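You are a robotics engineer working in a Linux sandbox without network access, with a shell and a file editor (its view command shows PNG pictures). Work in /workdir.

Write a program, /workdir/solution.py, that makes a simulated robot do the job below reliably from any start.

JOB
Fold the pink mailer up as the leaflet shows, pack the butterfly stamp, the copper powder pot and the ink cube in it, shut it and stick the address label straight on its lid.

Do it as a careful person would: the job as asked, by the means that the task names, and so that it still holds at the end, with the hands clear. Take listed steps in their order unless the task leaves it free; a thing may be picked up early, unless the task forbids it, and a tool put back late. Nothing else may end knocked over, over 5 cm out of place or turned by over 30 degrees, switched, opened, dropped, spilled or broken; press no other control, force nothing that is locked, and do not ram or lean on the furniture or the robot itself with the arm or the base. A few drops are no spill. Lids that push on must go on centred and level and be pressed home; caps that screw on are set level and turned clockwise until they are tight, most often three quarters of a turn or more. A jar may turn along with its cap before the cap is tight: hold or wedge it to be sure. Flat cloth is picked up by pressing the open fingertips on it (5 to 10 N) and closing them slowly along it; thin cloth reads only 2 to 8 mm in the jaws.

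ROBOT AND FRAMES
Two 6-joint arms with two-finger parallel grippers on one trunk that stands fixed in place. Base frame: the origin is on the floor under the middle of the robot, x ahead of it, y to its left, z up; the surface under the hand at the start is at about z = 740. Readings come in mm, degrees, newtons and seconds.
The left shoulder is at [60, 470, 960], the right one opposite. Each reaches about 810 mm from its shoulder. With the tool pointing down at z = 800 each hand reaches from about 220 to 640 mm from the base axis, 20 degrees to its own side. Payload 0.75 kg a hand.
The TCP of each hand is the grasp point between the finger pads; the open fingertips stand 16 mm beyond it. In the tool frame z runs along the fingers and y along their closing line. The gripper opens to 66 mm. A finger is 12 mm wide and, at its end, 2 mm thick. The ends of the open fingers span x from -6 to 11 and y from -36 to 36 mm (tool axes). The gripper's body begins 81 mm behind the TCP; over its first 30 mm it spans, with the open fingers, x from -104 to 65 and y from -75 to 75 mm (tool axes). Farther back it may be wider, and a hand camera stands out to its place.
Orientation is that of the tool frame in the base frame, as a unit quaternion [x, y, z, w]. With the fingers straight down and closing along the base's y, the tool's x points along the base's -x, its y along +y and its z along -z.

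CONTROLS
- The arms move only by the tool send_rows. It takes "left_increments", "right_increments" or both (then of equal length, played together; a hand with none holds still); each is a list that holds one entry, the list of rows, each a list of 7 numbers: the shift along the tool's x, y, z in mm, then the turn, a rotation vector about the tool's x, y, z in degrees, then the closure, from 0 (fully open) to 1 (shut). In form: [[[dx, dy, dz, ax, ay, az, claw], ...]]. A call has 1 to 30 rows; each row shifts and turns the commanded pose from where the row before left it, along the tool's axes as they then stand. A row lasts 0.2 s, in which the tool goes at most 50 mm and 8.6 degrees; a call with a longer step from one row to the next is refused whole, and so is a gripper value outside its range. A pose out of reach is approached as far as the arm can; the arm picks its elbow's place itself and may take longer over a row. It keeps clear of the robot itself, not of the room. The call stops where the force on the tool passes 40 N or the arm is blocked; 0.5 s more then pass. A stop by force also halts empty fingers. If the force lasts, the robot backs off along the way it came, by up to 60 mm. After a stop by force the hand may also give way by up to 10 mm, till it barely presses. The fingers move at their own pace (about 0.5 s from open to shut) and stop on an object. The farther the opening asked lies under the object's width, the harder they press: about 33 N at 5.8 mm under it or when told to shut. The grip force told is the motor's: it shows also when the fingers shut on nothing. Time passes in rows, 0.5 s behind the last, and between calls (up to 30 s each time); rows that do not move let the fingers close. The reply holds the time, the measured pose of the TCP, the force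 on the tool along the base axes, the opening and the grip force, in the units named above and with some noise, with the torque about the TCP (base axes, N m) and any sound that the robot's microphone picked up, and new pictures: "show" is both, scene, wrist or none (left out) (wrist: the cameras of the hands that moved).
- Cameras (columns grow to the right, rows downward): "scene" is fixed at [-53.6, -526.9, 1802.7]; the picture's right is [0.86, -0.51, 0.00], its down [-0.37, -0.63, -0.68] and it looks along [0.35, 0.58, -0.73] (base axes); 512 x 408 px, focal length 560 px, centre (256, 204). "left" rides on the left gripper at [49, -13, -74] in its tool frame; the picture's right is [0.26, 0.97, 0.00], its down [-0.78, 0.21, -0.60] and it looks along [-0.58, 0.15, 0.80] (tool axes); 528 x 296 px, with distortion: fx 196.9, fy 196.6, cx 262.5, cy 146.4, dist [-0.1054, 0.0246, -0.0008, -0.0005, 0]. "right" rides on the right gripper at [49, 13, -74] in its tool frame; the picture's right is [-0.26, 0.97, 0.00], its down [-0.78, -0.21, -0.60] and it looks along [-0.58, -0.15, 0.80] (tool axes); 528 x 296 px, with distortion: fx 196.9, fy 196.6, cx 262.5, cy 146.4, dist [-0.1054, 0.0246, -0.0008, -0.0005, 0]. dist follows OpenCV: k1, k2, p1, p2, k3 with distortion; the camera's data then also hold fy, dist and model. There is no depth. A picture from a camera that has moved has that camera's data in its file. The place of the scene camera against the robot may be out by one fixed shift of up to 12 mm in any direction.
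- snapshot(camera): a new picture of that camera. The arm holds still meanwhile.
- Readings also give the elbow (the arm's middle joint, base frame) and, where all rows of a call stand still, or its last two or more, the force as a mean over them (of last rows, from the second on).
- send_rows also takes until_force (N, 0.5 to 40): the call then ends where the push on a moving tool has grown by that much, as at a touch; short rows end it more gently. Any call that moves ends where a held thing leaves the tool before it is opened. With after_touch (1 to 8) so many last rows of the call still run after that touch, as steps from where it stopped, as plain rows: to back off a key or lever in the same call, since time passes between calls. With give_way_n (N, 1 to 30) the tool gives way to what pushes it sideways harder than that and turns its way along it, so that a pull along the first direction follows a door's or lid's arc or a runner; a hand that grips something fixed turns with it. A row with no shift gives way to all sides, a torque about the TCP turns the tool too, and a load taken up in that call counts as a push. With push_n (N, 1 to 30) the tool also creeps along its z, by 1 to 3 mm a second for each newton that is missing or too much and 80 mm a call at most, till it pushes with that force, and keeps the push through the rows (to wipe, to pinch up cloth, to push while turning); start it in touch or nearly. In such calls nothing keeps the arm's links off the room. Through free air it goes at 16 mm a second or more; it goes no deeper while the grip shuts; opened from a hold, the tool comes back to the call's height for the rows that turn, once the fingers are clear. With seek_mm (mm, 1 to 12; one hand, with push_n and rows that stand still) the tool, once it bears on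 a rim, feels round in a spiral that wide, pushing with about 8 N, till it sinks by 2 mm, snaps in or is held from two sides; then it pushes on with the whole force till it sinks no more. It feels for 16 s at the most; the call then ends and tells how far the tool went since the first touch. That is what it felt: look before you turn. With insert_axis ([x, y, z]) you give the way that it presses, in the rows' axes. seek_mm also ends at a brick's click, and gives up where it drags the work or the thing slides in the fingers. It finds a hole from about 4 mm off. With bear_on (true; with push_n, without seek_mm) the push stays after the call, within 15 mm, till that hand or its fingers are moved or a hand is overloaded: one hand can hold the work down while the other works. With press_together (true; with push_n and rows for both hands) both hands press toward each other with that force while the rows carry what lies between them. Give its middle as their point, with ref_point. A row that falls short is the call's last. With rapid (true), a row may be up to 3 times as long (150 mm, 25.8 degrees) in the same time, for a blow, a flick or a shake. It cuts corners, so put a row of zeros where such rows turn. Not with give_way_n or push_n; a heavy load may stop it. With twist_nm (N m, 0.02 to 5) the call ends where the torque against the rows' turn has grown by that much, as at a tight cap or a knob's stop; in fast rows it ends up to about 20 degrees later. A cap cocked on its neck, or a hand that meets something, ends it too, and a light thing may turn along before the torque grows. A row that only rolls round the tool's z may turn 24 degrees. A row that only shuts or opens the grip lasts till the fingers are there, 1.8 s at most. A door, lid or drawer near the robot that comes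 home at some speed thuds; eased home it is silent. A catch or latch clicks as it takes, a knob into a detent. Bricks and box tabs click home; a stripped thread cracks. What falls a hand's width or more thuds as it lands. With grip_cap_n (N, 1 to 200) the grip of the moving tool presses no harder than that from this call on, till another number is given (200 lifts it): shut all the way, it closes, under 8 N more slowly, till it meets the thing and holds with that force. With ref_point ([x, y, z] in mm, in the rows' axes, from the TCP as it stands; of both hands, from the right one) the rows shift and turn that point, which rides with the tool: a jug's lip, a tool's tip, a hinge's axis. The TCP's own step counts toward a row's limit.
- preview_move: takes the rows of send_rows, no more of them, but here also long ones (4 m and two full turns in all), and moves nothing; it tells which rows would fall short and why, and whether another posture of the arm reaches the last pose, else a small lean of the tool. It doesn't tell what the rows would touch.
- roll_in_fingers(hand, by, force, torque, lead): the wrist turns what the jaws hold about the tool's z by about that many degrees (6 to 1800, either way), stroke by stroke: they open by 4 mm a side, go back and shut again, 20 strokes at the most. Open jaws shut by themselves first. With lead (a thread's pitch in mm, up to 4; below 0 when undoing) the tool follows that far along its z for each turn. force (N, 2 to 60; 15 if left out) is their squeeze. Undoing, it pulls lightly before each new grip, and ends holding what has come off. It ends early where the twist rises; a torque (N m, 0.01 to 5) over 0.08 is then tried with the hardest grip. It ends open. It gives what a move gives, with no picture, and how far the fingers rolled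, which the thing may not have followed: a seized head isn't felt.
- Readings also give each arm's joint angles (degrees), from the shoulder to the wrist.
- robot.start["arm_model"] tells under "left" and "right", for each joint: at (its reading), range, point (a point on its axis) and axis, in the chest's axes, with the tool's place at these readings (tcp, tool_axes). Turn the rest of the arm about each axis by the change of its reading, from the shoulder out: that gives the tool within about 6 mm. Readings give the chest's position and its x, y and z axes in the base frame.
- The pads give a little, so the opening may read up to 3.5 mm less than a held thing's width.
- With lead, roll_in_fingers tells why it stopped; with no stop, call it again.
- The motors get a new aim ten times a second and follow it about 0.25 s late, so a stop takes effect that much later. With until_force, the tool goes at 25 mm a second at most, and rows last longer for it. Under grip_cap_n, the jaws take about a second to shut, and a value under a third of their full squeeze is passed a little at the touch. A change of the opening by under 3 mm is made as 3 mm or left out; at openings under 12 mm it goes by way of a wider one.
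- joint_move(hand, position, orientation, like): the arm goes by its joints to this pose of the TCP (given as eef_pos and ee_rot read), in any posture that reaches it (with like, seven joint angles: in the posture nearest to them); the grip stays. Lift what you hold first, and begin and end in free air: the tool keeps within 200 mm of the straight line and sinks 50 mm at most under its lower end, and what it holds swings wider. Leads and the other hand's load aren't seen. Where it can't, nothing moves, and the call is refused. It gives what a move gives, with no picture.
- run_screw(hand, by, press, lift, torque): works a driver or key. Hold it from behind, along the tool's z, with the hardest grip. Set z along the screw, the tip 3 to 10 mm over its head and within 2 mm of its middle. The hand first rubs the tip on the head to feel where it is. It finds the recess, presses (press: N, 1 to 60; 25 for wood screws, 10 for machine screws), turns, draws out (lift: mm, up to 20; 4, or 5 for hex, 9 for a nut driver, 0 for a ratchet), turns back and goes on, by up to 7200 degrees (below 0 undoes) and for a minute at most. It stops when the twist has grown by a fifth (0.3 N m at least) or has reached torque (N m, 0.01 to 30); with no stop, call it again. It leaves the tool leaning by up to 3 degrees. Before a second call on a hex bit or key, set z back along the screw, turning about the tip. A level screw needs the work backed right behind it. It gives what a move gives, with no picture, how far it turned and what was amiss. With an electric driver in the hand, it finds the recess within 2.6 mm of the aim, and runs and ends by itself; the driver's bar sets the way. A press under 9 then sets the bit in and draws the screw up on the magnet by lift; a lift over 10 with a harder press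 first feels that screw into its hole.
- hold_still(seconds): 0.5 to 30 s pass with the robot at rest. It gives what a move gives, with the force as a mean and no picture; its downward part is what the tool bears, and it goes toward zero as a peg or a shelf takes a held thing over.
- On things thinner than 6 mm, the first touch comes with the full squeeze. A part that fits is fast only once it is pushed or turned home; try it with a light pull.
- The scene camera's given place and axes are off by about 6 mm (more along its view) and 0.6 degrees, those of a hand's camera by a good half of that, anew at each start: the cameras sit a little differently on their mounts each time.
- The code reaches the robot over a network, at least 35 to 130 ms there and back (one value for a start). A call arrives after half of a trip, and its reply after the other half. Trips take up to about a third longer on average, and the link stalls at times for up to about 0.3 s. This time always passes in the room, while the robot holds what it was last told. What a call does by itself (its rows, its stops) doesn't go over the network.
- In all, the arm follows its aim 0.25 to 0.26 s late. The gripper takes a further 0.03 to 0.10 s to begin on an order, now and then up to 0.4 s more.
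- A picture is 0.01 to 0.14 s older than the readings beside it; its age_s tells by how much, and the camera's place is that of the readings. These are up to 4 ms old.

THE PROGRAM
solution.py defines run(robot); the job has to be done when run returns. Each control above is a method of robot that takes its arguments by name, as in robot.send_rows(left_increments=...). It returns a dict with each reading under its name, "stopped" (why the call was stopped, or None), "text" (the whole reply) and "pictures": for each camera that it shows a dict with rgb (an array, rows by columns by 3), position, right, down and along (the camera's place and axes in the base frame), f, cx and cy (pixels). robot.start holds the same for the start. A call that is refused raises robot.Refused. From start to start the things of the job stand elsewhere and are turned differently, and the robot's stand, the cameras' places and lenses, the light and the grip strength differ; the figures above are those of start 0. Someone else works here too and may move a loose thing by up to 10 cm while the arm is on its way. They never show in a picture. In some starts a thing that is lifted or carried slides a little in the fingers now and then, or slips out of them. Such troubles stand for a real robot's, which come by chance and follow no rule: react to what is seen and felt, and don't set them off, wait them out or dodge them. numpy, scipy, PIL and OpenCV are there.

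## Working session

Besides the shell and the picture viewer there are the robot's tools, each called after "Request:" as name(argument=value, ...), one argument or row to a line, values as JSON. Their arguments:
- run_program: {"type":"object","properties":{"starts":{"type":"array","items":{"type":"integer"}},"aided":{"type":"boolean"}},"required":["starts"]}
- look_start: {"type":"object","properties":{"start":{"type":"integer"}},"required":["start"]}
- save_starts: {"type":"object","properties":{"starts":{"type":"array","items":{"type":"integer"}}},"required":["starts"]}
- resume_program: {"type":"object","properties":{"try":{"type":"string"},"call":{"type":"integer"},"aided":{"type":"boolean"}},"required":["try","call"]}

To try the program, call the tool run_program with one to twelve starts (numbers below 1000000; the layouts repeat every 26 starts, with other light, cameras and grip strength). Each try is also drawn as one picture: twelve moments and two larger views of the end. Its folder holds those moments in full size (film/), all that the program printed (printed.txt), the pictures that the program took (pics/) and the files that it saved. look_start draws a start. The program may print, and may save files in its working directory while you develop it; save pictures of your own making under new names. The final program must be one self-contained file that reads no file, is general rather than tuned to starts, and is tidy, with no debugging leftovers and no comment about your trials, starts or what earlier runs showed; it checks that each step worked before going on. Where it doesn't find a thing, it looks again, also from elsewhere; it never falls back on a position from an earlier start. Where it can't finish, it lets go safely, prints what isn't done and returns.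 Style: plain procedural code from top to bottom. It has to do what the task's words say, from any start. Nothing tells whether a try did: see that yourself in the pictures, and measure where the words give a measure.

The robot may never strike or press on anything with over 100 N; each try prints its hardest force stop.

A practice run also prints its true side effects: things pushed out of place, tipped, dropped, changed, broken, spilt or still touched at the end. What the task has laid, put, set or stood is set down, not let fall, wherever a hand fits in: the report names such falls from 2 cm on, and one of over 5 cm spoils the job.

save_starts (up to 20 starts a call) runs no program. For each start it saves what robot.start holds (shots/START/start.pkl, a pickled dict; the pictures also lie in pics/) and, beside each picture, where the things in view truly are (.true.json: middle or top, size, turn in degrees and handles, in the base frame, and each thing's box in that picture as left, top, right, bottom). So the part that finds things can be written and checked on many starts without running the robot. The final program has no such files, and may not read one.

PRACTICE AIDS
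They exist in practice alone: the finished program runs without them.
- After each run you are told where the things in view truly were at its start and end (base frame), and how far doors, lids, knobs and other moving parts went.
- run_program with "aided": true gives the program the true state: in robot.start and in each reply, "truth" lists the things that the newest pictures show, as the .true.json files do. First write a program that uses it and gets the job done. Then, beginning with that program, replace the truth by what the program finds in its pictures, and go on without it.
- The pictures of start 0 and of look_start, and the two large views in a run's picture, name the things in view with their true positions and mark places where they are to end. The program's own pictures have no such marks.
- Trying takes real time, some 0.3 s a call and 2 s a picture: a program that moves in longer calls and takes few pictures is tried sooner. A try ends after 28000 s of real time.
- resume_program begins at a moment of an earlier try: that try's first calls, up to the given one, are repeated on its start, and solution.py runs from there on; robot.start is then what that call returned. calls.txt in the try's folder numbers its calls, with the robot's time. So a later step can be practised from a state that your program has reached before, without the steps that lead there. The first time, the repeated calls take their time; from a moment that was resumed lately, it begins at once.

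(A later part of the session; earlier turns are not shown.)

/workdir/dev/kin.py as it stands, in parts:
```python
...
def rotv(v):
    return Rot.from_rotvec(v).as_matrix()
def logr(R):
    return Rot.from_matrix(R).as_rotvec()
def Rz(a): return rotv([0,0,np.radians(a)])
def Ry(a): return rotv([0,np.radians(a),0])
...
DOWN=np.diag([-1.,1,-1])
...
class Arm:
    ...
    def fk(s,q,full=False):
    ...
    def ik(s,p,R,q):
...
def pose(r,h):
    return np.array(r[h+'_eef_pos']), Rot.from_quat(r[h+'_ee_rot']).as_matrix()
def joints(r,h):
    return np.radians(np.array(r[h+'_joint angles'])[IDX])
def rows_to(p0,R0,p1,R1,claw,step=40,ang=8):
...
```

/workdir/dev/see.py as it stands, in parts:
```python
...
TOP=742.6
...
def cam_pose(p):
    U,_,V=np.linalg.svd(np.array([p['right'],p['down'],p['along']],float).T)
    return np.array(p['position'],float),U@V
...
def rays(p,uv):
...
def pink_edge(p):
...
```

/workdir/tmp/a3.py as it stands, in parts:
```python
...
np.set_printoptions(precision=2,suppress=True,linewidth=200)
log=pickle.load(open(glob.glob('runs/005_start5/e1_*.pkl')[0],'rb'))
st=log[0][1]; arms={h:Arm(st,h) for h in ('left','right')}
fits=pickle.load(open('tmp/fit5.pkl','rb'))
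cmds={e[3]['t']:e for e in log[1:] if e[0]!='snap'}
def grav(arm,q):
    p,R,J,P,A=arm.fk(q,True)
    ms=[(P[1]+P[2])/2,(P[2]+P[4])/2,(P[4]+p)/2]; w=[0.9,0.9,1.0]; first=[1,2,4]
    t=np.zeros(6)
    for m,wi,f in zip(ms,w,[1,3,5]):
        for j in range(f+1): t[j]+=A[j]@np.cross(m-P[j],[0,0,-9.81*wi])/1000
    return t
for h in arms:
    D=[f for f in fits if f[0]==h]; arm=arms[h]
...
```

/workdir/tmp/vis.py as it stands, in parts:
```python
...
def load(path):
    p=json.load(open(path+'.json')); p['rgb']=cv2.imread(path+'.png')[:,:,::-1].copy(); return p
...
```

View /workdir/tmp/a.png

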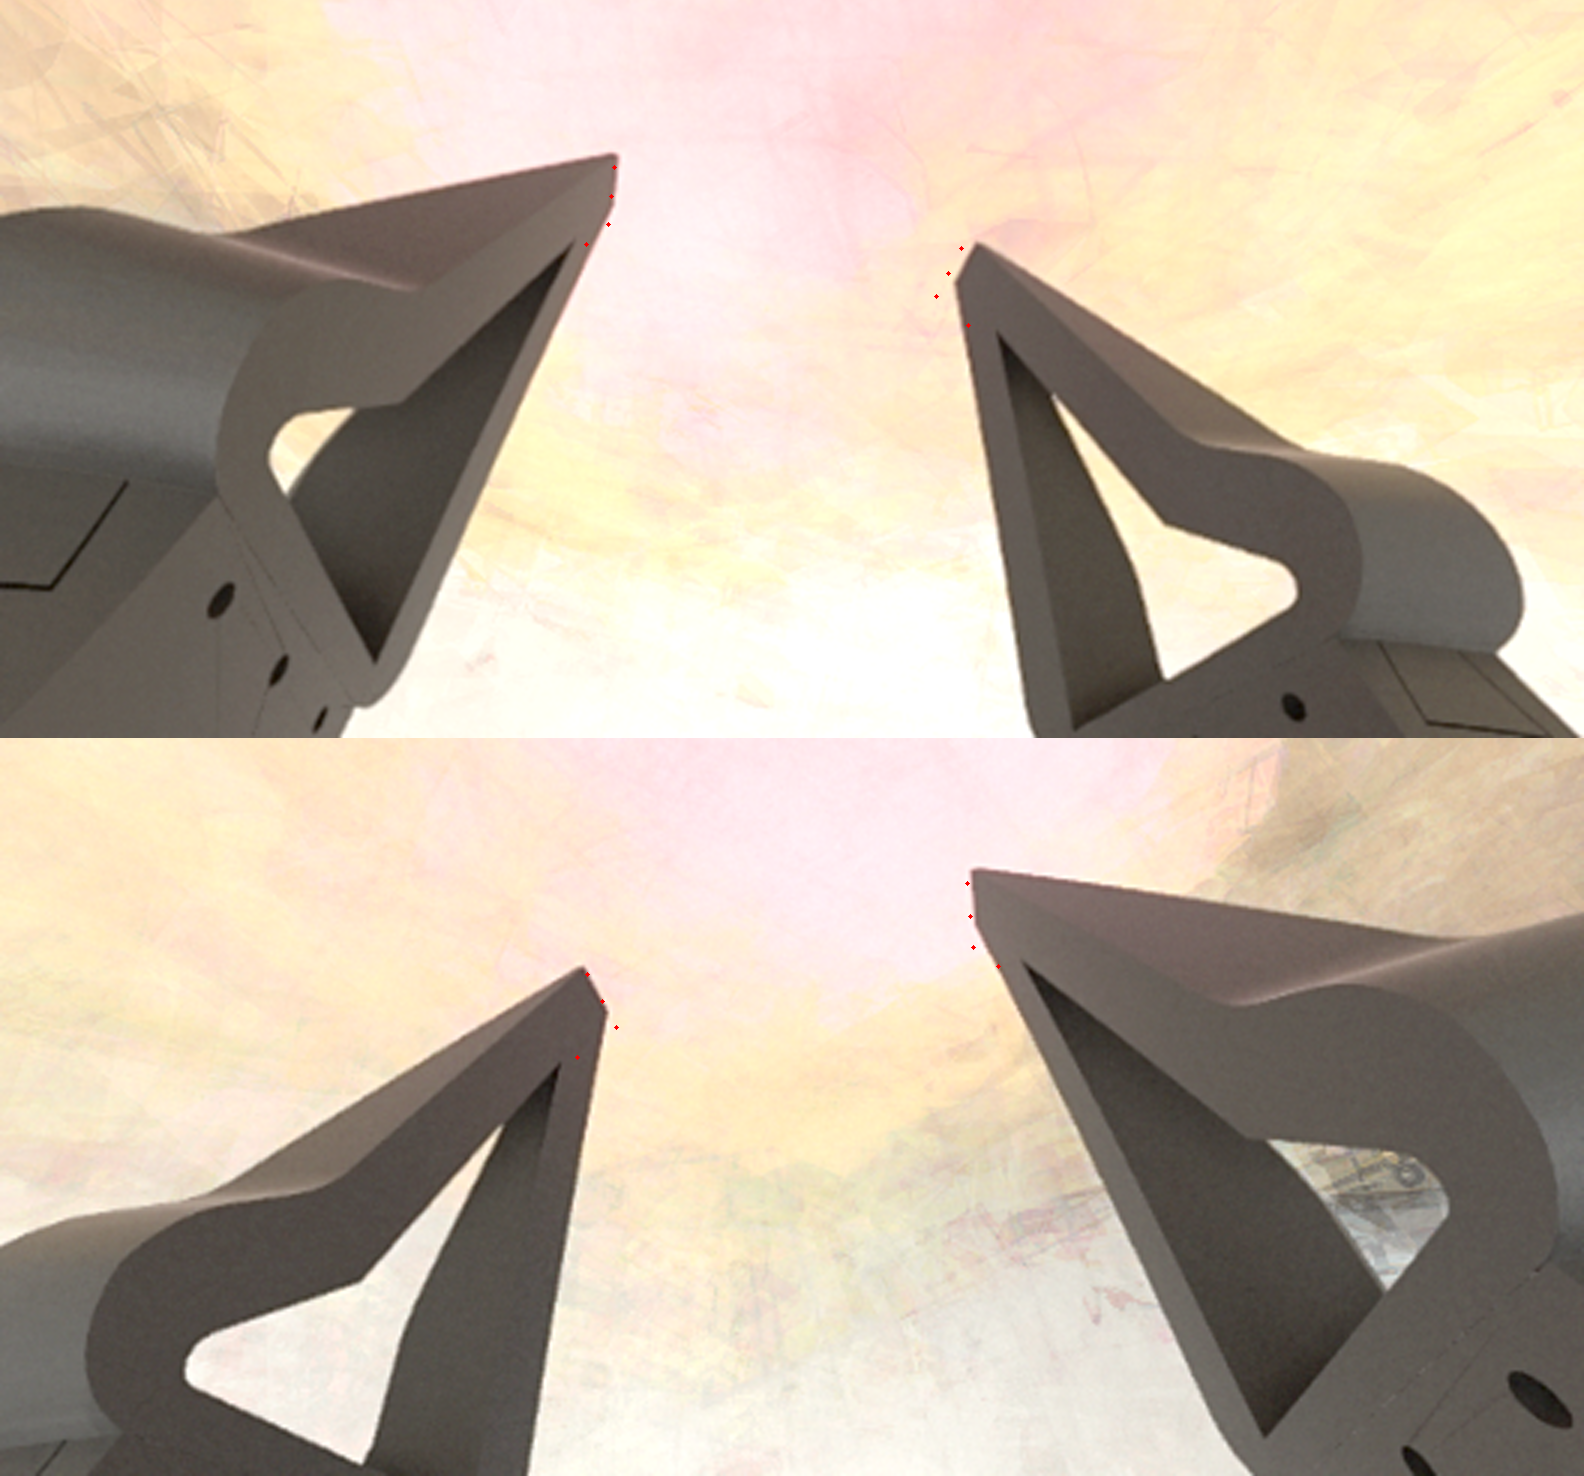

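```bash
cd /workdir; cat > tmp/a6.py <<'E'
import pickle, glob, sys
exec(open('dev/kin.py').read()); exec(open('dev/see.py').read())
from scipy.sparse import lil_matrix
np.set_printoptions(precision=2,suppress=True,linewidth=200)
fits=pickle.load(open('tmp/fit5.pkl','rb'))
o=np.array([388.7,16.7,0]); yaw=-89.6; B=Rz(yaw)
H0=np.array([(0,252.3),(54,252.3),(62.5,250),(68.5,245),(72.3,238.5),(73.6,231),(73.6,206),(78,206),(78,198.3),(121.7,183.3),(121.7,150),(113,137),(105,125.5),(97,117),(88,110),(79,107),(79,105.3),(86,105.3),(86,103.5),(109,101.7),(133.3,87),(133.3,58),(130,54),(130,52.5),(143,52.5),(143,49),(200.5,45),(200.5,9),(203.3,7)])
low=[(203.3,-7),(200.5,-9),(200.5,-45),(143,-49),(143,-52.5),(130,-52.5),(130,-54),(133.3,-58),(133.3,-87),(109,-101.7),(86,-103.5),(86,-105.3),(11,-105.3),(9.5,-99.8),(5.5,-95.8),(0,-94.3)]
def half(V): return [tuple(v) for v in V]+[(x,-y) for x,y in V[::-1][:12]]+low[12:13]+low[13:]
def mk(V):
    h=[tuple(v) for v in V]+[(x,-y) for x,y in V[::-1][:12]]; h+= [(11,-V[17][1])]+[(x,y+105.3-V[17][1]) for x,y in low[13:]]
    return h
uvs=[pink_edge(f[1]['pictures'][f[0]]) for f in fits]
poses=[(f[2],f[3]) for f in fits]; V=H0.copy(); fs={'left':0,'right':0}
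def flat(i,c,C,f=0):
    p=dict(fits[i][1]['pictures'][fits[i][0]]); d=rays(p,uvs[i]); d[:,:2]/=1+f
    D=d@C.T; t=(TOP-c[2])/np.minimum(D[:,2],-1e-2); return ((c+D*t[:,None]-o)@B)[:,:2],t*np.linalg.norm(d,axis=1)/p['f']
for it in range(5):
    poly=np.array(mk(V)); A,Bb=poly[:-1],poly[1:]
    seg=[];keep=[]
    for i in range(len(fits)):
        P,px=flat(i,*poses[i],fs[fits[i][0]]); P[:,0]=abs(P[:,0])
        t=np.clip(((P[:,None]-A)*(Bb-A)).sum(-1)/((Bb-A)**2).sum(-1),0,1); d=np.linalg.norm(P[:,None]-A-t[...,None]*(Bb-A),axis=-1)
        j=d.argmin(1); k=(d.min(1)/px<(3 if it<2 else 1.5))&(np.linalg.norm(P-A[j],axis=1)>2)&(np.linalg.norm(P-Bb[j],axis=1)>2); k[1::2]=False
        seg.append(j); keep.append(k)
    n=len(fits); nv=V.size
    def res1(i,xp,xv,f,b):
        poly=np.array(mk(V+xv.reshape(-1,2))); A,Bb=poly[:-1],poly[1:]; T=Bb-A; N=np.c_[-T[:,1],T[:,0]]/np.linalg.norm(T,axis=1)[:,None]
        P,px=flat(i,poses[i][0]+xp[:3],rotv(xp[3:]/200)@poses[i][1],f); P[:,0]=abs(P[:,0]); k=keep[i]; j=seg[i][k]
        return ((P[k]-A[j])*N[j]).sum(1)/px[k]-b
    Hh=np.zeros((nv+3+6*n,)*2); g=np.zeros(nv+3+6*n); rr=[]
    for i in range(n):
        hi=0 if fits[i][0]=='left' else 1
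        F=lambda x:res1(i,x[:6],x[6:6+nv],fs[fits[i][0]]+x[-2]/100,x[-1])
        x=np.zeros(8+nv); r=F(x); J=np.stack([(F(x+e*1e-3)-r)/1e-3 for e in np.eye(8+nv)],1)
        idx=np.r_[nv+3+6*i+np.arange(6),np.arange(nv),nv+hi,nv+2]
        Hh[np.ix_(idx,idx)]+=J.T@J; g[idx]+=J.T@r; rr.append(r)
    Hh+=np.diag(np.r_[[3]*nv,1,1,1,[0.01]*6*n]); g[:nv]+=3*(V-H0).ravel(); Hh[0,0]+=1e6
    x=-np.linalg.solve(Hh,g); V=V+x[:nv].reshape(-1,2); fs['left']+=x[nv]/100; fs['right']+=x[nv+1]/100
    poses=[(c+x[nv+3+6*i:][:3],rotv(x[nv+3+6*i:][3:6]/200)@C) for i,(c,C) in enumerate(poses)]
    print(it,np.concatenate(rr).std(),fs,'bias',x[nv+2])
print([tuple(map(float,np.round(v,1))) for v in mk(V)])
out=[(f[0],f[1],c,C)+f[4:] for f,(c,C) in zip(fits,poses)]
pickle.dump(out,open('tmp/fit5b.pkl','wb'))
E
python3 tmp/a6.py; sed 's/fit5.pkl/fit5b.pkl/' tmp/a3.py > tmp/a3b.py; python3 tmp/a3b.py
```

```text
0 0.6610695568895277 {'left': np.float64(0.0015412846007728464), 'right': np.float64(0.00026545095189140676)} bias -0.0297069755036161
1 0.21357880599129067 {'left': np.float64(0.0015404038064446353), 'right': np.float64(0.0001611605035177918)} bias 0.030960031059907765
2 0.2100655761727304 {'left': np.float64(0.001444686290022817), 'right': np.float64(0.00025484470695609566)} bias 0.05649372859417977
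3 0.20820996737044986 {'left': np.float64(0.0014335903083972476), 'right': np.float64(0.0002943645826135103)} bias 0.05215817275572396
4 0.20944589300151542 {'left': np.float64(0.0014468264049894016), 'right': np.float64(0.0001999611490913596)} bias 0.054414858063452864
[(0.0, 252.8), (53.9, 252.7), (62.2, 249.6), (68.0, 244.6), (71.6, 238.2), (73.0, 231.0), (73.3, 205.9), (77.9, 205.8), (78.5, 198.9), (121.8, 183.7), (121.8, 150.1), (113.9, 136.4), (105.7, 124.9), (97.5, 116.4), (88.0, 109.7), (79.3, 106.7), (78.8, 106.1), (86.2, 105.1), (85.8, 103.3), (108.5, 101.5), (133.2, 87.2), (133.3, 58.6), (129.6, 54.4), (130.1, 53.9), (142.9, 53.1), (142.9, 49.5), (200.2, 46.2), (200.5, 9.2), (203.1, 7.2), (203.1, -7.2), (200.5, -9.2), (200.2, -46.2), (142.9, -49.5), (142.9, -53.1), (130.1, -53.9), (129.6, -54.4), (133.3, -58.6), (133.2, -87.2), (108.5, -101.5), (85.8, -103.3), (86.2, -105.1), (11.0, -105.1), (9.5, -99.6), (5.5, -95.6), (0.0, -94.1)]
grav [ 0.    8.53  3.96 -0.1   0.18  0.  ] [0.   1.09 0.25 0.17 0.13 0.  ]
left  chi2/n 6.69 rms [1.19 1.32 0.72 0.33 0.22 0.37] 
    [-0.8  -0.18  0.18  2.69 -0.1  -1.58] [ 7.69 -3.17 -6.21 -0.12 -0.12 -0.03] [0. 0. 0. 0. 0. 0.] [0. 0. 0. 0. 0. 0.]
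left g chi2/n 5.98 rms [0.9  1.16 0.67 0.28 0.19 0.37] 
    [-0.84 -1.    0.56  2.75 -0.14 -1.57] [ 7.2  -3.01 -3.36 -0.11 -0.02  0.01] [ 0.    0.03  0.    0.73  0.23 -0.01] [0. 0. 0. 0. 0. 0.]
left s chi2/n 6.62 rms [1.15 1.32 0.72 0.33 0.21 0.36] 
    [-0.8  -0.22  0.18  2.7  -0.09 -1.57] [ 7.67 -3.15 -5.77 -0.12 -0.11 -0.04] [ 0.   -0.02  0.02  0.05  0.02  0.01] [0. 0. 0. 0. 0. 0.]
left e chi2/n 4.81 rms [1.18 1.21 0.68 0.32 0.2  0.27] 
    [-0.76 -0.11  0.08  2.73 -0.14 -1.49] [ 8.13 -2.92 -6.67 -0.09 -0.12  0.04] [-0.  0. -0. -0.  0.  0.] [-0.17 -0.07 -0.18 -0.26 -0.2  -0.58]
left ge chi2/n 3.96 rms [0.84 1.04 0.67 0.26 0.17 0.26] 
    [-0.82 -1.14  0.58  2.82 -0.14 -1.56] [ 7.51 -2.93 -3.31 -0.09 -0.01  0.03] [-0.    0.05 -0.02  0.89  0.28 -0.  ] [-0.15 -0.08 -0.13 -0.24 -0.11 -0.63]
grav [ 0.    9.18  4.16 -0.15  0.21  0.  ] [0.   0.83 0.23 0.21 0.16 0.  ]
right  chi2/n 4.8 rms [1.12 1.08 0.51 0.21 0.31 0.34] 
    [ 0.12 -0.1   0.02 -0.16 -0.17  1.22] [ 0.09  2.05  1.24 -0.08 -0.08  0.03] [0. 0. 0. 0. 0. 0.] [0. 0. 0. 0. 0. 0.]
right g chi2/n 4.61 rms [1.06 0.99 0.54 0.19 0.29 0.34] 
    [ 0.11 -0.16 -0.39 -0.15 -0.2   1.24] [ 0.03  1.8   1.98 -0.13 -0.11  0.01] [-0.   -0.01  0.14  0.17 -0.05 -0.02] [0. 0. 0. 0. 0. 0.]
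right s chi2/n 4.78 rms [1.12 1.1  0.5  0.21 0.32 0.34] 
    [ 0.11 -0.05 -0.01 -0.15 -0.14  1.19] [ 0.07  2.16  1.   -0.06 -0.09  0.04] [ 0.   -0.01 -0.   -0.01 -0.03 -0.54] [0. 0. 0. 0. 0. 0.]
right e chi2/n 3.35 rms [1.01 0.84 0.57 0.18 0.29 0.26] 
    [ 0.13 -0.11  0.09 -0.1  -0.25  1.21] [ 0.15  1.93  0.81 -0.09 -0.07 -0.01] [-0. -0.  0. -0. -0. -0.] [-0.4  -0.02 -0.08 -0.09 -0.23 -0.36]
right ge chi2/n 3.2 rms [1.01 0.86 0.56 0.17 0.28 0.26] 
    [ 0.14  0.27 -0.61 -0.11 -0.22  1.24] [ 0.15  1.92  0.69 -0.09 -0.09 -0.02] [-0.   -0.04  0.16  0.06 -0.17 -0.03] [-0.41 -0.01 -0.07 -0.13 -0.2  -0.4 ]
```

```bash
cd /workdir; cat > tmp/a7.py <<'E'
import pickle, glob, sys
exec(open('dev/kin.py').read()); exec(open('dev/see.py').read())
np.set_printoptions(precision=2,suppress=True,linewidth=200)
log=pickle.load(open(glob.glob('runs/005_start5/e1_*.pkl')[0],'rb'))
st=log[0][1]; arms={h:Arm(st,h) for h in ('left','right')}
fits=pickle.load(open('tmp/fit5b.pkl','rb'))
L=[e for e in log[1:] if e[0]!='snap']
src=open('tmp/a3.py').read(); exec(src[src.index('def grav'):src.index('for h in arms')])
for h in arms:
    arm=arms[h]; pc,Rc=pose(st,h); q=joints(st,h); state=np.zeros(6); S={}
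    for e in L:
        if e[0]!=h: continue
        for t in np.linspace(0,1,15)[1:]:
            q2,_=arm.ik(pc*(1-t)+t*e[1],Rc@rotv(t*logr(Rc.T@e[2])),q)
            state=np.clip(state+np.degrees(q2-q)/0.8,-1,1); q=q2
        pc,Rc=e[1],e[2]; S[e[3]['t']]=state.copy()
    pre=[]
    for _,r,c2,C2,H,qq,P,px in [f for f in fits if f[0]==h]:
        pm,Rm=pose(r,h); q,_=arm.ik(pm,Rm,joints(r,h)); c,C=cam_pose(r['pictures'][h])
        pre.append((q,Rm.T@(c-pm),Rm.T@C,c2,C2,np.linalg.cholesky(H).T,grav(arm,q),S[r['t']]))
    def res(x,mode,raw=False):
        o=[]
        for q,ct,Ct,c2,C2,Lc,g,e in pre:
            dq=x[:6].copy()
            if 'g' in mode: dq+=x[12:18]*g
            if 's' in mode: dq+=x[24:30]*np.tanh(g/0.1)
            if 'e' in mode: dq+=x[18:24]*e
            p,R=arm.fk(q+np.radians(dq))
            c=p+R@(ct+x[6:9]); C=R@rotv(np.radians(x[9:12]))@Ct
            Y=Rz(x[32]); O=np.array([388.7,16.7,0]); c2=Y@(c2-O)+O+[x[30],x[31],x[33]]; C2=Y@C2
            d=np.r_[c-c2,logr(C@C2.T)]
            o.append(Lc@d if not raw else np.r_[c+C@Ct.T@(-ct)-(c2+C2@Ct.T@(-ct)),np.degrees(d[3:])])
        if raw: return np.array(o)
        return np.r_[np.concatenate(o),x/np.array([3]*6+[5]*3+[0.5]*3+[1]*18+[.5,.5,.3,.3])]
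    for mode in ('e','ge','gse'):
        s=least_squares(res,np.zeros(34),args=(mode,))
        print(h,mode,'chi2/n',round(2*s.cost/len(pre)/6,2),'rms',np.sqrt((res(s.x,mode,True)**2).mean(0)),'\n   ',s.x[:6],s.x[6:12],'g',s.x[12:18],'e',s.x[18:24],'s',s.x[24:30],s.x[30:])
E
python3 tmp/a7.py
```

```text
left e chi2/n 3.74 rms [0.89 0.91 0.62 0.24 0.15 0.24] 
    [-0.78 -0.11 -0.1   2.71 -0.08 -1.59] [ 7.57 -2.71 -5.3  -0.08 -0.03  0.09] g [-0. -0. -0.  0. -0. -0.] e [-0.05 -0.11 -0.14 -0.13 -0.1  -0.2 ] s [-0. -0.  0. -0. -0.  0.] [ 1.11 -1.48 -0.13  0.05]
left ge chi2/n 3.63 rms [0.8  0.85 0.63 0.22 0.15 0.24] 
    [-0.81 -0.52  0.07  2.75 -0.11 -1.58] [ 7.42 -2.75 -3.93 -0.08 -0.    0.08] g [-0.    0.02  0.01  0.41  0.18 -0.  ] e [-0.05 -0.11 -0.12 -0.11 -0.07 -0.22] s [-0. -0. -0. -0.  0. -0.] [ 0.96 -1.28 -0.08 -0.08]
left gse chi2/n 3.46 rms [0.8  0.81 0.62 0.21 0.15 0.24] 
    [-0.81 -0.45 -0.01  2.75 -0.19 -1.57] [ 7.46 -2.91 -3.93 -0.11 -0.    0.07] g [ 0.    0.01  0.05  0.69 -0.06 -0.  ] e [-0.05 -0.11 -0.13 -0.13 -0.07 -0.23] s [-0.   -0.05 -0.   -0.12  0.09  0.  ] [ 0.86 -1.2  -0.03 -0.13]
right e chi2/n 3.09 rms [0.98 0.8  0.55 0.16 0.25 0.22] 
    [ 0.11 -0.15  0.14 -0.06 -0.26  0.96] [ 0.38  1.97  1.25 -0.1  -0.14  0.06] g [ 0.  0.  0. -0.  0. -0.] e [-0.08 -0.02 -0.06 -0.09 -0.07 -0.25] s [-0.  0. -0.  0. -0.  0.] [-0.1  -0.17  0.07  0.  ]
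right ge chi2/n 2.97 rms [0.96 0.78 0.57 0.15 0.24 0.22] 
    [ 0.1  -0.11 -0.29 -0.06 -0.28  1.04] [ 0.39  1.82  1.65 -0.12 -0.16  0.04] g [ 0.   -0.02  0.13  0.08 -0.05 -0.03] e [-0.08 -0.01 -0.05 -0.09 -0.06 -0.25] s [ 0.  0. -0.  0.  0. -0.] [-0.18 -0.29  0.01 -0.02]
right gse chi2/n 2.96 rms [0.96 0.78 0.56 0.15 0.24 0.22] 
    [ 0.1  -0.12 -0.23 -0.06 -0.29  1.03] [ 0.44  1.82  1.62 -0.12 -0.16  0.03] g [-0.   -0.01  0.13  0.15 -0.12 -0.03] e [-0.08 -0.01 -0.05 -0.09 -0.06 -0.25] s [-0.   -0.01 -0.03 -0.03  0.02 -0.27] [-0.24 -0.39  0.02 -0.  ]
```

```bash
cd /workdir; cat > dev/e2.py <<'E'
import pickle
def run(robot):
    r=robot.start; log=[('start',r)]
    arms={h:Arm(r,h) for h in ('left','right')}
    cmd={h:pose(r,h) for h in arms}
    def go(h,p,R,claw=0,show='none',**k):
        p=np.array(p,float)
        rows=rows_to(*cmd[h],p,R,claw,**k)
        while rows:
            r=robot.send_rows(**{h+'_increments':[rows[:30]]},show=show if len(rows)<=30 else 'none'); rows=rows[30:]
        cmd[h]=(p,R); log.append((h,p,R,r))
        return r
    go('left',[300,450,980],DOWN); go('right',[300,-450,980],DOWN)
    for h,sg in (('left',1),('right',-1)):
        for p0,R in (([390,sg*30,830],Rz(-sg*60)@Ry(-20)@DOWN),([330,sg*200,820],Rz(-sg*90)@Ry(-45)@DOWN@Rz(60*sg))):
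            p0=np.array(p0,float)
            r=robot.joint_move(hand=h,position=list(p0),orientation=list(Rot.from_matrix(R).as_quat())); cmd[h]=(p0,R); log.append((h,p0,R,r))
            for d in ([0,0,1],[0,1,0],[1,0,0]):
                for s in [4,8,12,16,20,24,28,24,20,16,12,8,4,0,-4,-8,-12,-16,20,-16,20,0]:
                    go(h,p0+s*np.array(d),R,step=4)
            r=robot.hold_still(seconds=5); log.append((h,*cmd[h],r))
        go(h,[300,sg*450,980],DOWN)
    pickle.dump(log,open('e2.pkl','wb'))
E
cat dev/kin.py dev/e2.py > solution.py
```

```text
(no output)
```

Request:
run_program(
  starts=[5,14],
)

```text
start 5: the program ran to its end; ended at 316 s after 276 calls; force stops 0; side effects: none; picture: runs/006_start5/film.png
truly, at the start (base frame, mm): pink mailer middle [389.0, 17.0, 741.0], turned -90.0 degrees; butterfly stamp middle [602.0, 315.0, 752.0], turned -46.0 degrees; pink mailer inside top [393.0, 17.0, 743.0], turned -90.0 degrees; copper powder pot middle [434.0, 269.0, 758.0], turned 44.0 degrees; ink cube middle [339.0, 267.0, 750.0], turned 86.0 degrees; address label middle [443.0, -284.0, 815.0], turned -119.0 degrees; pink mailer left inner wall middle [388.0, 190.0, 741.0], turned to 0.0 degrees (shut 90.0, open 0.0); pink mailer left wall top middle [388.0, 161.0, 741.0], turned to -0.0 degrees (shut 90.0, open 0.0); pink mailer left outer wall middle [388.0, 132.0, 741.0], turned to -0.0 degrees (shut 90.0, open 0.0); pink mailer left back ear middle [465.0, 124.0, 741.0], turned to 0.0 degrees (shut 90.0, open 0.0); pink mailer left front ear middle [312.0, 123.0, 741.0], turned to -0.0 degrees (shut 90.0, open 0.0); pink mailer front wall middle [311.0, 16.0, 741.0], turned to 0.0 degrees (shut 90.0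, open 0.0); pink mailer right front ear middle [313.0, -91.0, 741.0], turned to -0.0 degrees (shut 90.0, open 0.0); pink mailer left lid wing middle [543.0, 114.0, 741.0], turned to 0.0 degrees (shut 90.0, open 0.0); pink mailer right outer wall middle [390.0, -98.0, 741.0], turned to -0.0 degrees (shut 90.0, open 0.0); pink mailer right wall top middle [390.0, -128.0, 741.0], turned to -0.0 degrees (shut 90.0, open 0.0)
truly, at the end (base frame, mm): pink mailer middle [389.0, 17.0, 741.0], turned -90.0 degrees; butterfly stamp middle [602.0, 315.0, 752.0], turned -46.0 degrees; pink mailer inside top [393.0, 17.0, 743.0], turned -90.0 degrees; copper powder pot middle [434.0, 269.0, 758.0], turned 44.0 degrees; ink cube middle [339.0, 267.0, 750.0], turned 86.0 degrees; address label middle [443.0, -284.0, 815.0], turned -119.0 degrees; label feeder middle [477.0, -302.0, 777.0], turned -119.0 degrees; pink mailer left inner wall middle [388.0, 190.0, 741.0], turned to 0.0 degrees (shut 90.0, open 0.0); pink mailer left wall top middle [388.0, 161.0, 741.0], turned to -0.0 degrees (shut 90.0, open 0.0); pink mailer right inner wall middle [390.0, -157.0, 741.0], turned to 0.0 degrees (shut 90.0, open 0.0); pink mailer left front ear middle [312.0, 123.0, 741.0], turned to -0.0 degrees (shut 90.0, open 0.0); pink mailer left outer wall middle [388.0, 132.0, 741.0], turned to -0.0 degrees (shut 90.0, open 0.0); pink mailer right wall top middle [390.0, -128.0, 741.0], turned to -0.0 degrees (shut 90.0, open 0.0); pink mailer right front ear middle [313.0, -91.0, 741.0], turned to -0.0 degrees (shut 90.0, open 0.0); pink mailer right outer wall middle [390.0, -98.0, 741.0], turned to -0.0 degrees (shut 90.0, open 0.0); pink mailer left back ear middle [465.0, 124.0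, 741.0], turned to 0.0 degrees (shut 90.0, open 0.0)
truly, parts that move: pink mailer left inner wall turns from 90 (shut) to 0 (open) degrees: 0 at the start, 0 to 0 on the way, 0 at the end; pink mailer left wall top turns from 90 (shut) to 0 (open) degrees: -0 at the start, -0 to -0 on the way, -0 at the end; pink mailer left outer wall turns from 90 (shut) to 0 (open) degrees: -0 at the start, -0 to -0 on the way, -0 at the end; pink mailer left back ear turns from 90 (shut) to 0 (open) degrees: 0 at the start, 0 to 0 on the way, 0 at the end; pink mailer left front ear turns from 90 (shut) to 0 (open) degrees: -0 at the start, -0 to -0 on the way, -0 at the end; pink mailer front wall turns from 90 (shut) to 0 (open) degrees: 0 at the start, 0 to 0 on the way, 0 at the end; pink mailer right front ear turns from 90 (shut) to 0 (open) degrees: -0 at the start, -0 to -0 on the way, -0 at the end; pink mailer left lid wing turns from 90 (shut) to 0 (open) degrees: 0 at the start, 0 to 0 on the way, 0 at the end

start 14: the program ran to its end; ended at 320 s after 276 calls; force stops 0; side effects: none; picture: runs/006_start14/film.png
truly, at the start (base frame, mm): pink mailer middle [333.0, -14.0, 741.0], turned -76.0 degrees; butterfly stamp middle [352.0, 253.0, 752.0], turned 50.0 degrees; pink mailer inside top [337.0, -13.0, 743.0], turned -76.0 degrees; copper powder pot middle [432.0, 247.0, 758.0], turned -67.0 degrees; ink cube middle [522.0, 238.0, 750.0], turned -45.0 degrees; address label middle [514.0, -321.0, 815.0], turned -128.0 degrees; pink mailer right outer wall middle [360.0, -126.0, 741.0], turned to -0.0 degrees (shut 90.0, open 0.0); pink mailer right wall top middle [367.0, -155.0, 741.0], turned to -0.0 degrees (shut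 90.0, open 0.0); pink mailer right front ear middle [284.0, -136.0, 741.0], turned to -0.0 degrees (shut 90.0, open 0.0); pink mailer right back ear middle [433.0, -100.0, 741.0], turned to 0.0 degrees (shut 90.0, open 0.0); pink mailer right inner wall middle [374.0, -183.0, 741.0], turned to -0.0 degrees (shut 90.0, open 0.0); pink mailer front wall middle [258.0, -32.0, 741.0], turned to 0.0 degrees (shut 90.0, open 0.0); pink mailer back wall middle [409.0, 4.0, 741.0], turned to -0.0 degrees (shut 90.0, open 0.0); pink mailer right lid wing middle [507.0, -71.0, 741.0], turned to 0.0 degrees (shut 90.0, open 0.0); pink mailer lid middle [483.0, 22.0, 741.0], turned to -0.0 degrees (shut 90.0, open 0.0); pink mailer left outer wall middle [306.0, 98.0, 741.0], turned to -0.0 degrees (shut 90.0, open 0.0)
truly, at the end (base frame, mm): pink mailer middle [333.0, -14.0, 741.0], turned -76.0 degrees; butterfly stamp middle [352.0, 253.0, 752.0], turned 50.0 degrees; pink mailer inside top [337.0, -13.0, 743.0], turned -76.0 degrees; copper powder pot middle [432.0, 247.0, 758.0], turned -67.0 degrees; ink cube middle [522.0, 238.0, 750.0], turned -45.0 degrees; address label middle [514.0, -321.0, 815.0], turned -128.0 degrees; label feeder middle [544.0, -345.0, 777.0], turned -128.0 degrees; pink mailer right inner wall middle [374.0, -183.0, 741.0], turned to -0.0 degrees (shut 90.0, open 0.0); pink mailer right wall top middle [367.0, -155.0, 741.0], turned to -0.0 degrees (shut 90.0, open 0.0); pink mailer right front ear middle [284.0, -136.0, 741.0], turned to -0.0 degrees (shut 90.0, open 0.0); pink mailer right outer wall middle [360.0, -126.0, 741.0], turned to -0.0 degrees (shut 90.0, open 0.0); pink mailer left back ear middle [383.0, 108.0, 741.0], turned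 to 0.0 degrees (shut 90.0, open 0.0); pink mailer left outer wall middle [306.0, 98.0, 741.0], turned to -0.0 degrees (shut 90.0, open 0.0); pink mailer right back ear middle [433.0, -100.0, 741.0], turned to 0.0 degrees (shut 90.0, open 0.0); pink mailer left lid wing middle [462.0, 116.0, 741.0], turned to 0.0 degrees (shut 90.0, open 0.0); pink mailer left front ear middle [234.0, 72.0, 741.0], turned to -0.0 degrees (shut 90.0, open 0.0)
truly, parts that move: pink mailer right outer wall turns from 90 (shut) to 0 (open) degrees: -0 at the start, -0 to -0 on the way, -0 at the end; pink mailer right wall top turns from 90 (shut) to 0 (open) degrees: -0 at the start, -0 to -0 on the way, -0 at the end; pink mailer right front ear turns from 90 (shut) to 0 (open) degrees: -0 at the start, -0 to -0 on the way, -0 at the end; pink mailer right back ear turns from 90 (shut) to 0 (open) degrees: 0 at the start, 0 to 0 on the way, 0 at the end; pink mailer right inner wall turns from 90 (shut) to 0 (open) degrees: -0 at the start, -0 to -0 on the way, -0 at the end; pink mailer front wall turns from 90 (shut) to 0 (open) degrees: 0 at the start, 0 to 0 on the way, 0 at the end; pink mailer back wall turns from 90 (shut) to 0 (open) degrees: -0 at the start, -0 to -0 on the way, -0 at the end; pink mailer right lid wing turns from 90 (shut) to 0 (open) degrees: 0 at the start, 0 to 0 on the way, 0 at the end
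```

```bash
cd /workdir; cat > tmp/a8.py <<'E'
import pickle, glob, sys
exec(open('dev/kin.py').read())
import cv2
np.set_printoptions(precision=2,suppress=True,linewidth=200)
try:
    import matplotlib; matplotlib.use('Agg'); import matplotlib.pyplot as plt
except Exception as e: print(e); plt=None
rowsI=[]
for s in (5,14):
    log=pickle.load(open(f'runs/006_start{s}/e2.pkl','rb')); st=log[0][1]; arms={h:Arm(st,h) for h in ('left','right')}
    for h in arms:
        L=[e for e in log[1:] if e[0]==h][1:-1]
        Q=[];C=[]
        for _,p,R,r in L:
            q=arms[h].ik(*pose(r,h),joints(r,h))[0]; Q.append(q); C.append(arms[h].ik(p,R,q)[0])
        Q=np.degrees(Q);C=np.degrees(C); E=Q-C; dQ=np.diff(Q,axis=0); dC=np.diff(C,axis=0)
        for half in (slice(1,66),slice(69,134)):
            print(s,h)
            o=''
            for j in range(6):
                e=E[1:][half,j]; d=dQ[half,j]; dc=dC[half,j]
                up=(d>0.15)&(dc>0); dn=(d<-0.15)&(dc<0)
                o+='  j%d +%.2f(%.2f) -%.2f(%.2f)'%(j,e[up].mean(),e[up].std(),e[dn].mean(),e[dn].std()) if up.any() and dn.any() else '  j%d none'%j
            print(o, 'hold',E[67]-E[66])
        if s==5 and h=='left':
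            for i in range(0,24): print((C[i]-C[0]),(Q[i]-C[0]),(pose(L[i][3],h)[0]-L[0][1]).round(1))
E
python3 tmp/a8.py 2>&1 | grep -v Warn
```

```text
No module named 'matplotlib'
5 left
  j0 +-0.20(0.06) -0.20(0.04)  j1 +0.33(0.05) -2.53(0.04)  j2 +-0.09(0.09) -0.85(0.10)  j3 +-0.17(0.06) -0.06(0.09)  j4 +-0.28(0.16) -0.32(0.13)  j5 +-0.14(0.12) -0.30(0.08) hold [ 0.03 -0.15  0.2   0.03 -0.05 -0.15]
5 left
  j0 +-0.14(0.07) -0.28(0.06)  j1 +0.05(0.08) -1.75(0.09)  j2 +-0.11(0.09) -0.76(0.08)  j3 +-0.10(0.21) -0.22(0.12)  j4 +0.03(0.07) -0.56(0.06)  j5 +-0.51(0.21) -0.05(0.17) hold [ 0.03 -0.15  0.2   0.03 -0.05 -0.15]
[0. 0. 0. 0. 0. 0.] [-0.24  0.16  1.13  0.15  0.   -0.21] [-2.8  6.8 -7.9]
[-0.   -0.39 -0.16 -0.05  0.55  0.06] [-0.15  0.26  0.99 -0.12 -0.02  0.06] [-2.6  6.1 -8. ]
[-0.   -0.78 -0.32 -0.09  1.1   0.12] [-0.09  0.26  0.85 -0.13  0.48  0.04] [-3.6  6.4 -7.8]
[-0.   -1.16 -0.5  -0.14  1.65  0.18] [-0.1   0.19  0.64 -0.03  0.97 -0.01] [-3.9  6.4 -6.5]
[-0.   -1.53 -0.69 -0.18  2.21  0.24] [-0.12  0.27  0.16 -0.03  1.74 -0.1 ] [-3.8  6.3 -5.4]
[-0.   -1.89 -0.88 -0.22  2.77  0.3 ] [-0.09  0.23 -0.   -0.12  2.21  0.07] [-4.2  6.6 -4.6]
[-0.   -2.25 -1.09 -0.26  3.34  0.35] [-0.04  0.22 -0.16 -0.23  2.88  0.12] [-5.3  7.4 -4.4]
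[-0.   -2.61 -1.31 -0.3   3.91  0.41] [-0.07 -0.15 -0.29 -0.25  3.39  0.13] [-5.1  7.6 -0.6]
[-0.   -2.25 -1.09 -0.26  3.34  0.35] [-0.1  -0.25 -0.2  -0.14  3.24  0.02] [-5.   7.5 -0.1]
[-0.   -1.89 -0.88 -0.22  2.77  0.3 ] [-0.06 -0.2  -0.4  -0.22  2.91  0.05] [-3.8  5.7  0.9]
[-0.   -1.53 -0.69 -0.18  2.21  0.24] [-0.07 -0.25 -0.3  -0.19  2.24  0.11] [-2.6  4.4  1.5]
[-0.   -1.16 -0.5  -0.14  1.65  0.18] [-0.07 -0.27 -0.26 -0.16  1.59  0.1 ] [-1.3  2.9  2.2]
[ 0.   -0.78 -0.31 -0.09  1.09  0.12] [-0.08 -0.21 -0.26 -0.18  1.16  0.2 ] [-0.4  2.   2.1]
[ 0.   -0.39 -0.15 -0.05  0.55  0.06] [-0.04 -0.05 -0.26 -0.18  1.01  0.22] [-0.5  1.7  0.8]
[ 0. -0.  0. -0.  0.  0.] [-0.05  0.29 -0.1  -0.2   0.4   0.2 ] [-0.2  1.6 -2.7]
[ 0.    0.4   0.15  0.04 -0.54 -0.06] [-0.03  0.81 -0.09 -0.21 -0.13  0.36] [ 0.   1.2 -7.1]
[ 0.    0.8   0.28  0.09 -1.08 -0.12] [-0.07  1.19  0.17 -0.08 -0.66  0.2 ] [ -0.3   1.9 -11.6]
[ 0.    1.21  0.41  0.14 -1.61 -0.18] [-0.06  1.56  0.3  -0.04 -1.16  0.15] [ -0.4   1.9 -15.3]
[ 0.    1.62  0.52  0.19 -2.14 -0.25] [-0.04  1.94  0.4  -0.07 -1.74  0.16] [ -0.2   1.6 -18.8]
[-0.   -1.89 -0.88 -0.22  2.77  0.3 ] [ 0.01  0.66 -0.17 -0.35  2.59  0.38] [-5.4  7.4 -8.2]
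[ 0.    1.62  0.52  0.2  -2.14 -0.25] [-0.05  2.06  0.43  0.06 -1.79 -0.1 ] [ -0.5   1.8 -20.1]
[-0.   -1.89 -0.88 -0.22  2.77  0.3 ] [ 0.02  0.69 -0.09 -0.26  2.59  0.17] [-6.   7.6 -8.9]
[ 0.   -0.01  0.01 -0.01 -0.    0.01] [ 0.04  0.72 -0.1  -0.38  0.38  0.45] [-1.1  2.1 -6.8]
[-0.29 -0.53  0.99  0.19 -0.44 -0.45] [-0.11  0.68  0.78  0.04 -0.01 -0.2 ] [ -3.1   5.5 -10.9]
5 right
  j0 +-0.21(0.04) -0.17(0.04)  j1 +0.28(0.10) -2.73(0.07)  j2 +-0.12(0.12) -0.82(0.14)  j3 +-0.07(0.10) -0.16(0.07)  j4 +-0.15(0.12) -0.27(0.10)  j5 +-0.30(0.13) -0.05(0.10) hold [ 0.01 -0.11  0.12  0.03 -0.01 -0.17]
5 right
  j0 +-0.17(0.07) -0.25(0.06)  j1 +0.03(0.11) -1.86(0.10)  j2 +-0.19(0.07) -0.71(0.09)  j3 +-0.31(0.15) -0.08(0.18)  j4 +0.01(0.05) -0.39(0.06)  j5 +-0.29(0.16) -0.16(0.18) hold [ 0.01 -0.11  0.12  0.03 -0.01 -0.17]
14 left
  j0 +-0.13(0.04) -0.24(0.04)  j1 +0.23(0.07) -2.61(0.09)  j2 +-0.01(0.13) -1.03(0.11)  j3 +-0.36(0.08) --0.11(0.13)  j4 +-0.37(0.10) -0.10(0.09)  j5 +0.00(0.13) -0.38(0.09) hold [ 0.03 -0.18  0.27  0.03 -0.1  -0.16]
14 left
  j0 +-0.26(0.07) -0.15(0.09)  j1 +0.13(0.08) -1.98(0.11)  j2 +-0.27(0.08) -0.68(0.07)  j3 +-0.17(0.15) -0.23(0.23)  j4 +-0.19(0.07) -0.23(0.12)  j5 +-0.50(0.23) -0.00(0.17) hold [ 0.03 -0.18  0.27  0.03 -0.1  -0.16]
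14 right
  j0 +-0.19(0.03) -0.17(0.04)  j1 +0.30(0.06) -2.78(0.07)  j2 +-0.19(0.11) -0.70(0.09)  j3 +-0.14(0.09) -0.09(0.07)  j4 +-0.08(0.09) -0.43(0.08)  j5 +-0.09(0.08) -0.32(0.13) hold [ 0.09 -0.15  0.21 -0.09 -0.18  0.14]
14 right
  j0 +-0.13(0.06) -0.28(0.06)  j1 +-0.06(0.08) -1.89(0.05)  j2 +-0.12(0.07) -0.67(0.07)  j3 +-0.25(0.15) -0.11(0.15)  j4 +0.13(0.06) -0.56(0.05)  j5 +-0.18(0.15) -0.23(0.15) hold [ 0.09 -0.15  0.21 -0.09 -0.18  0.14]
```

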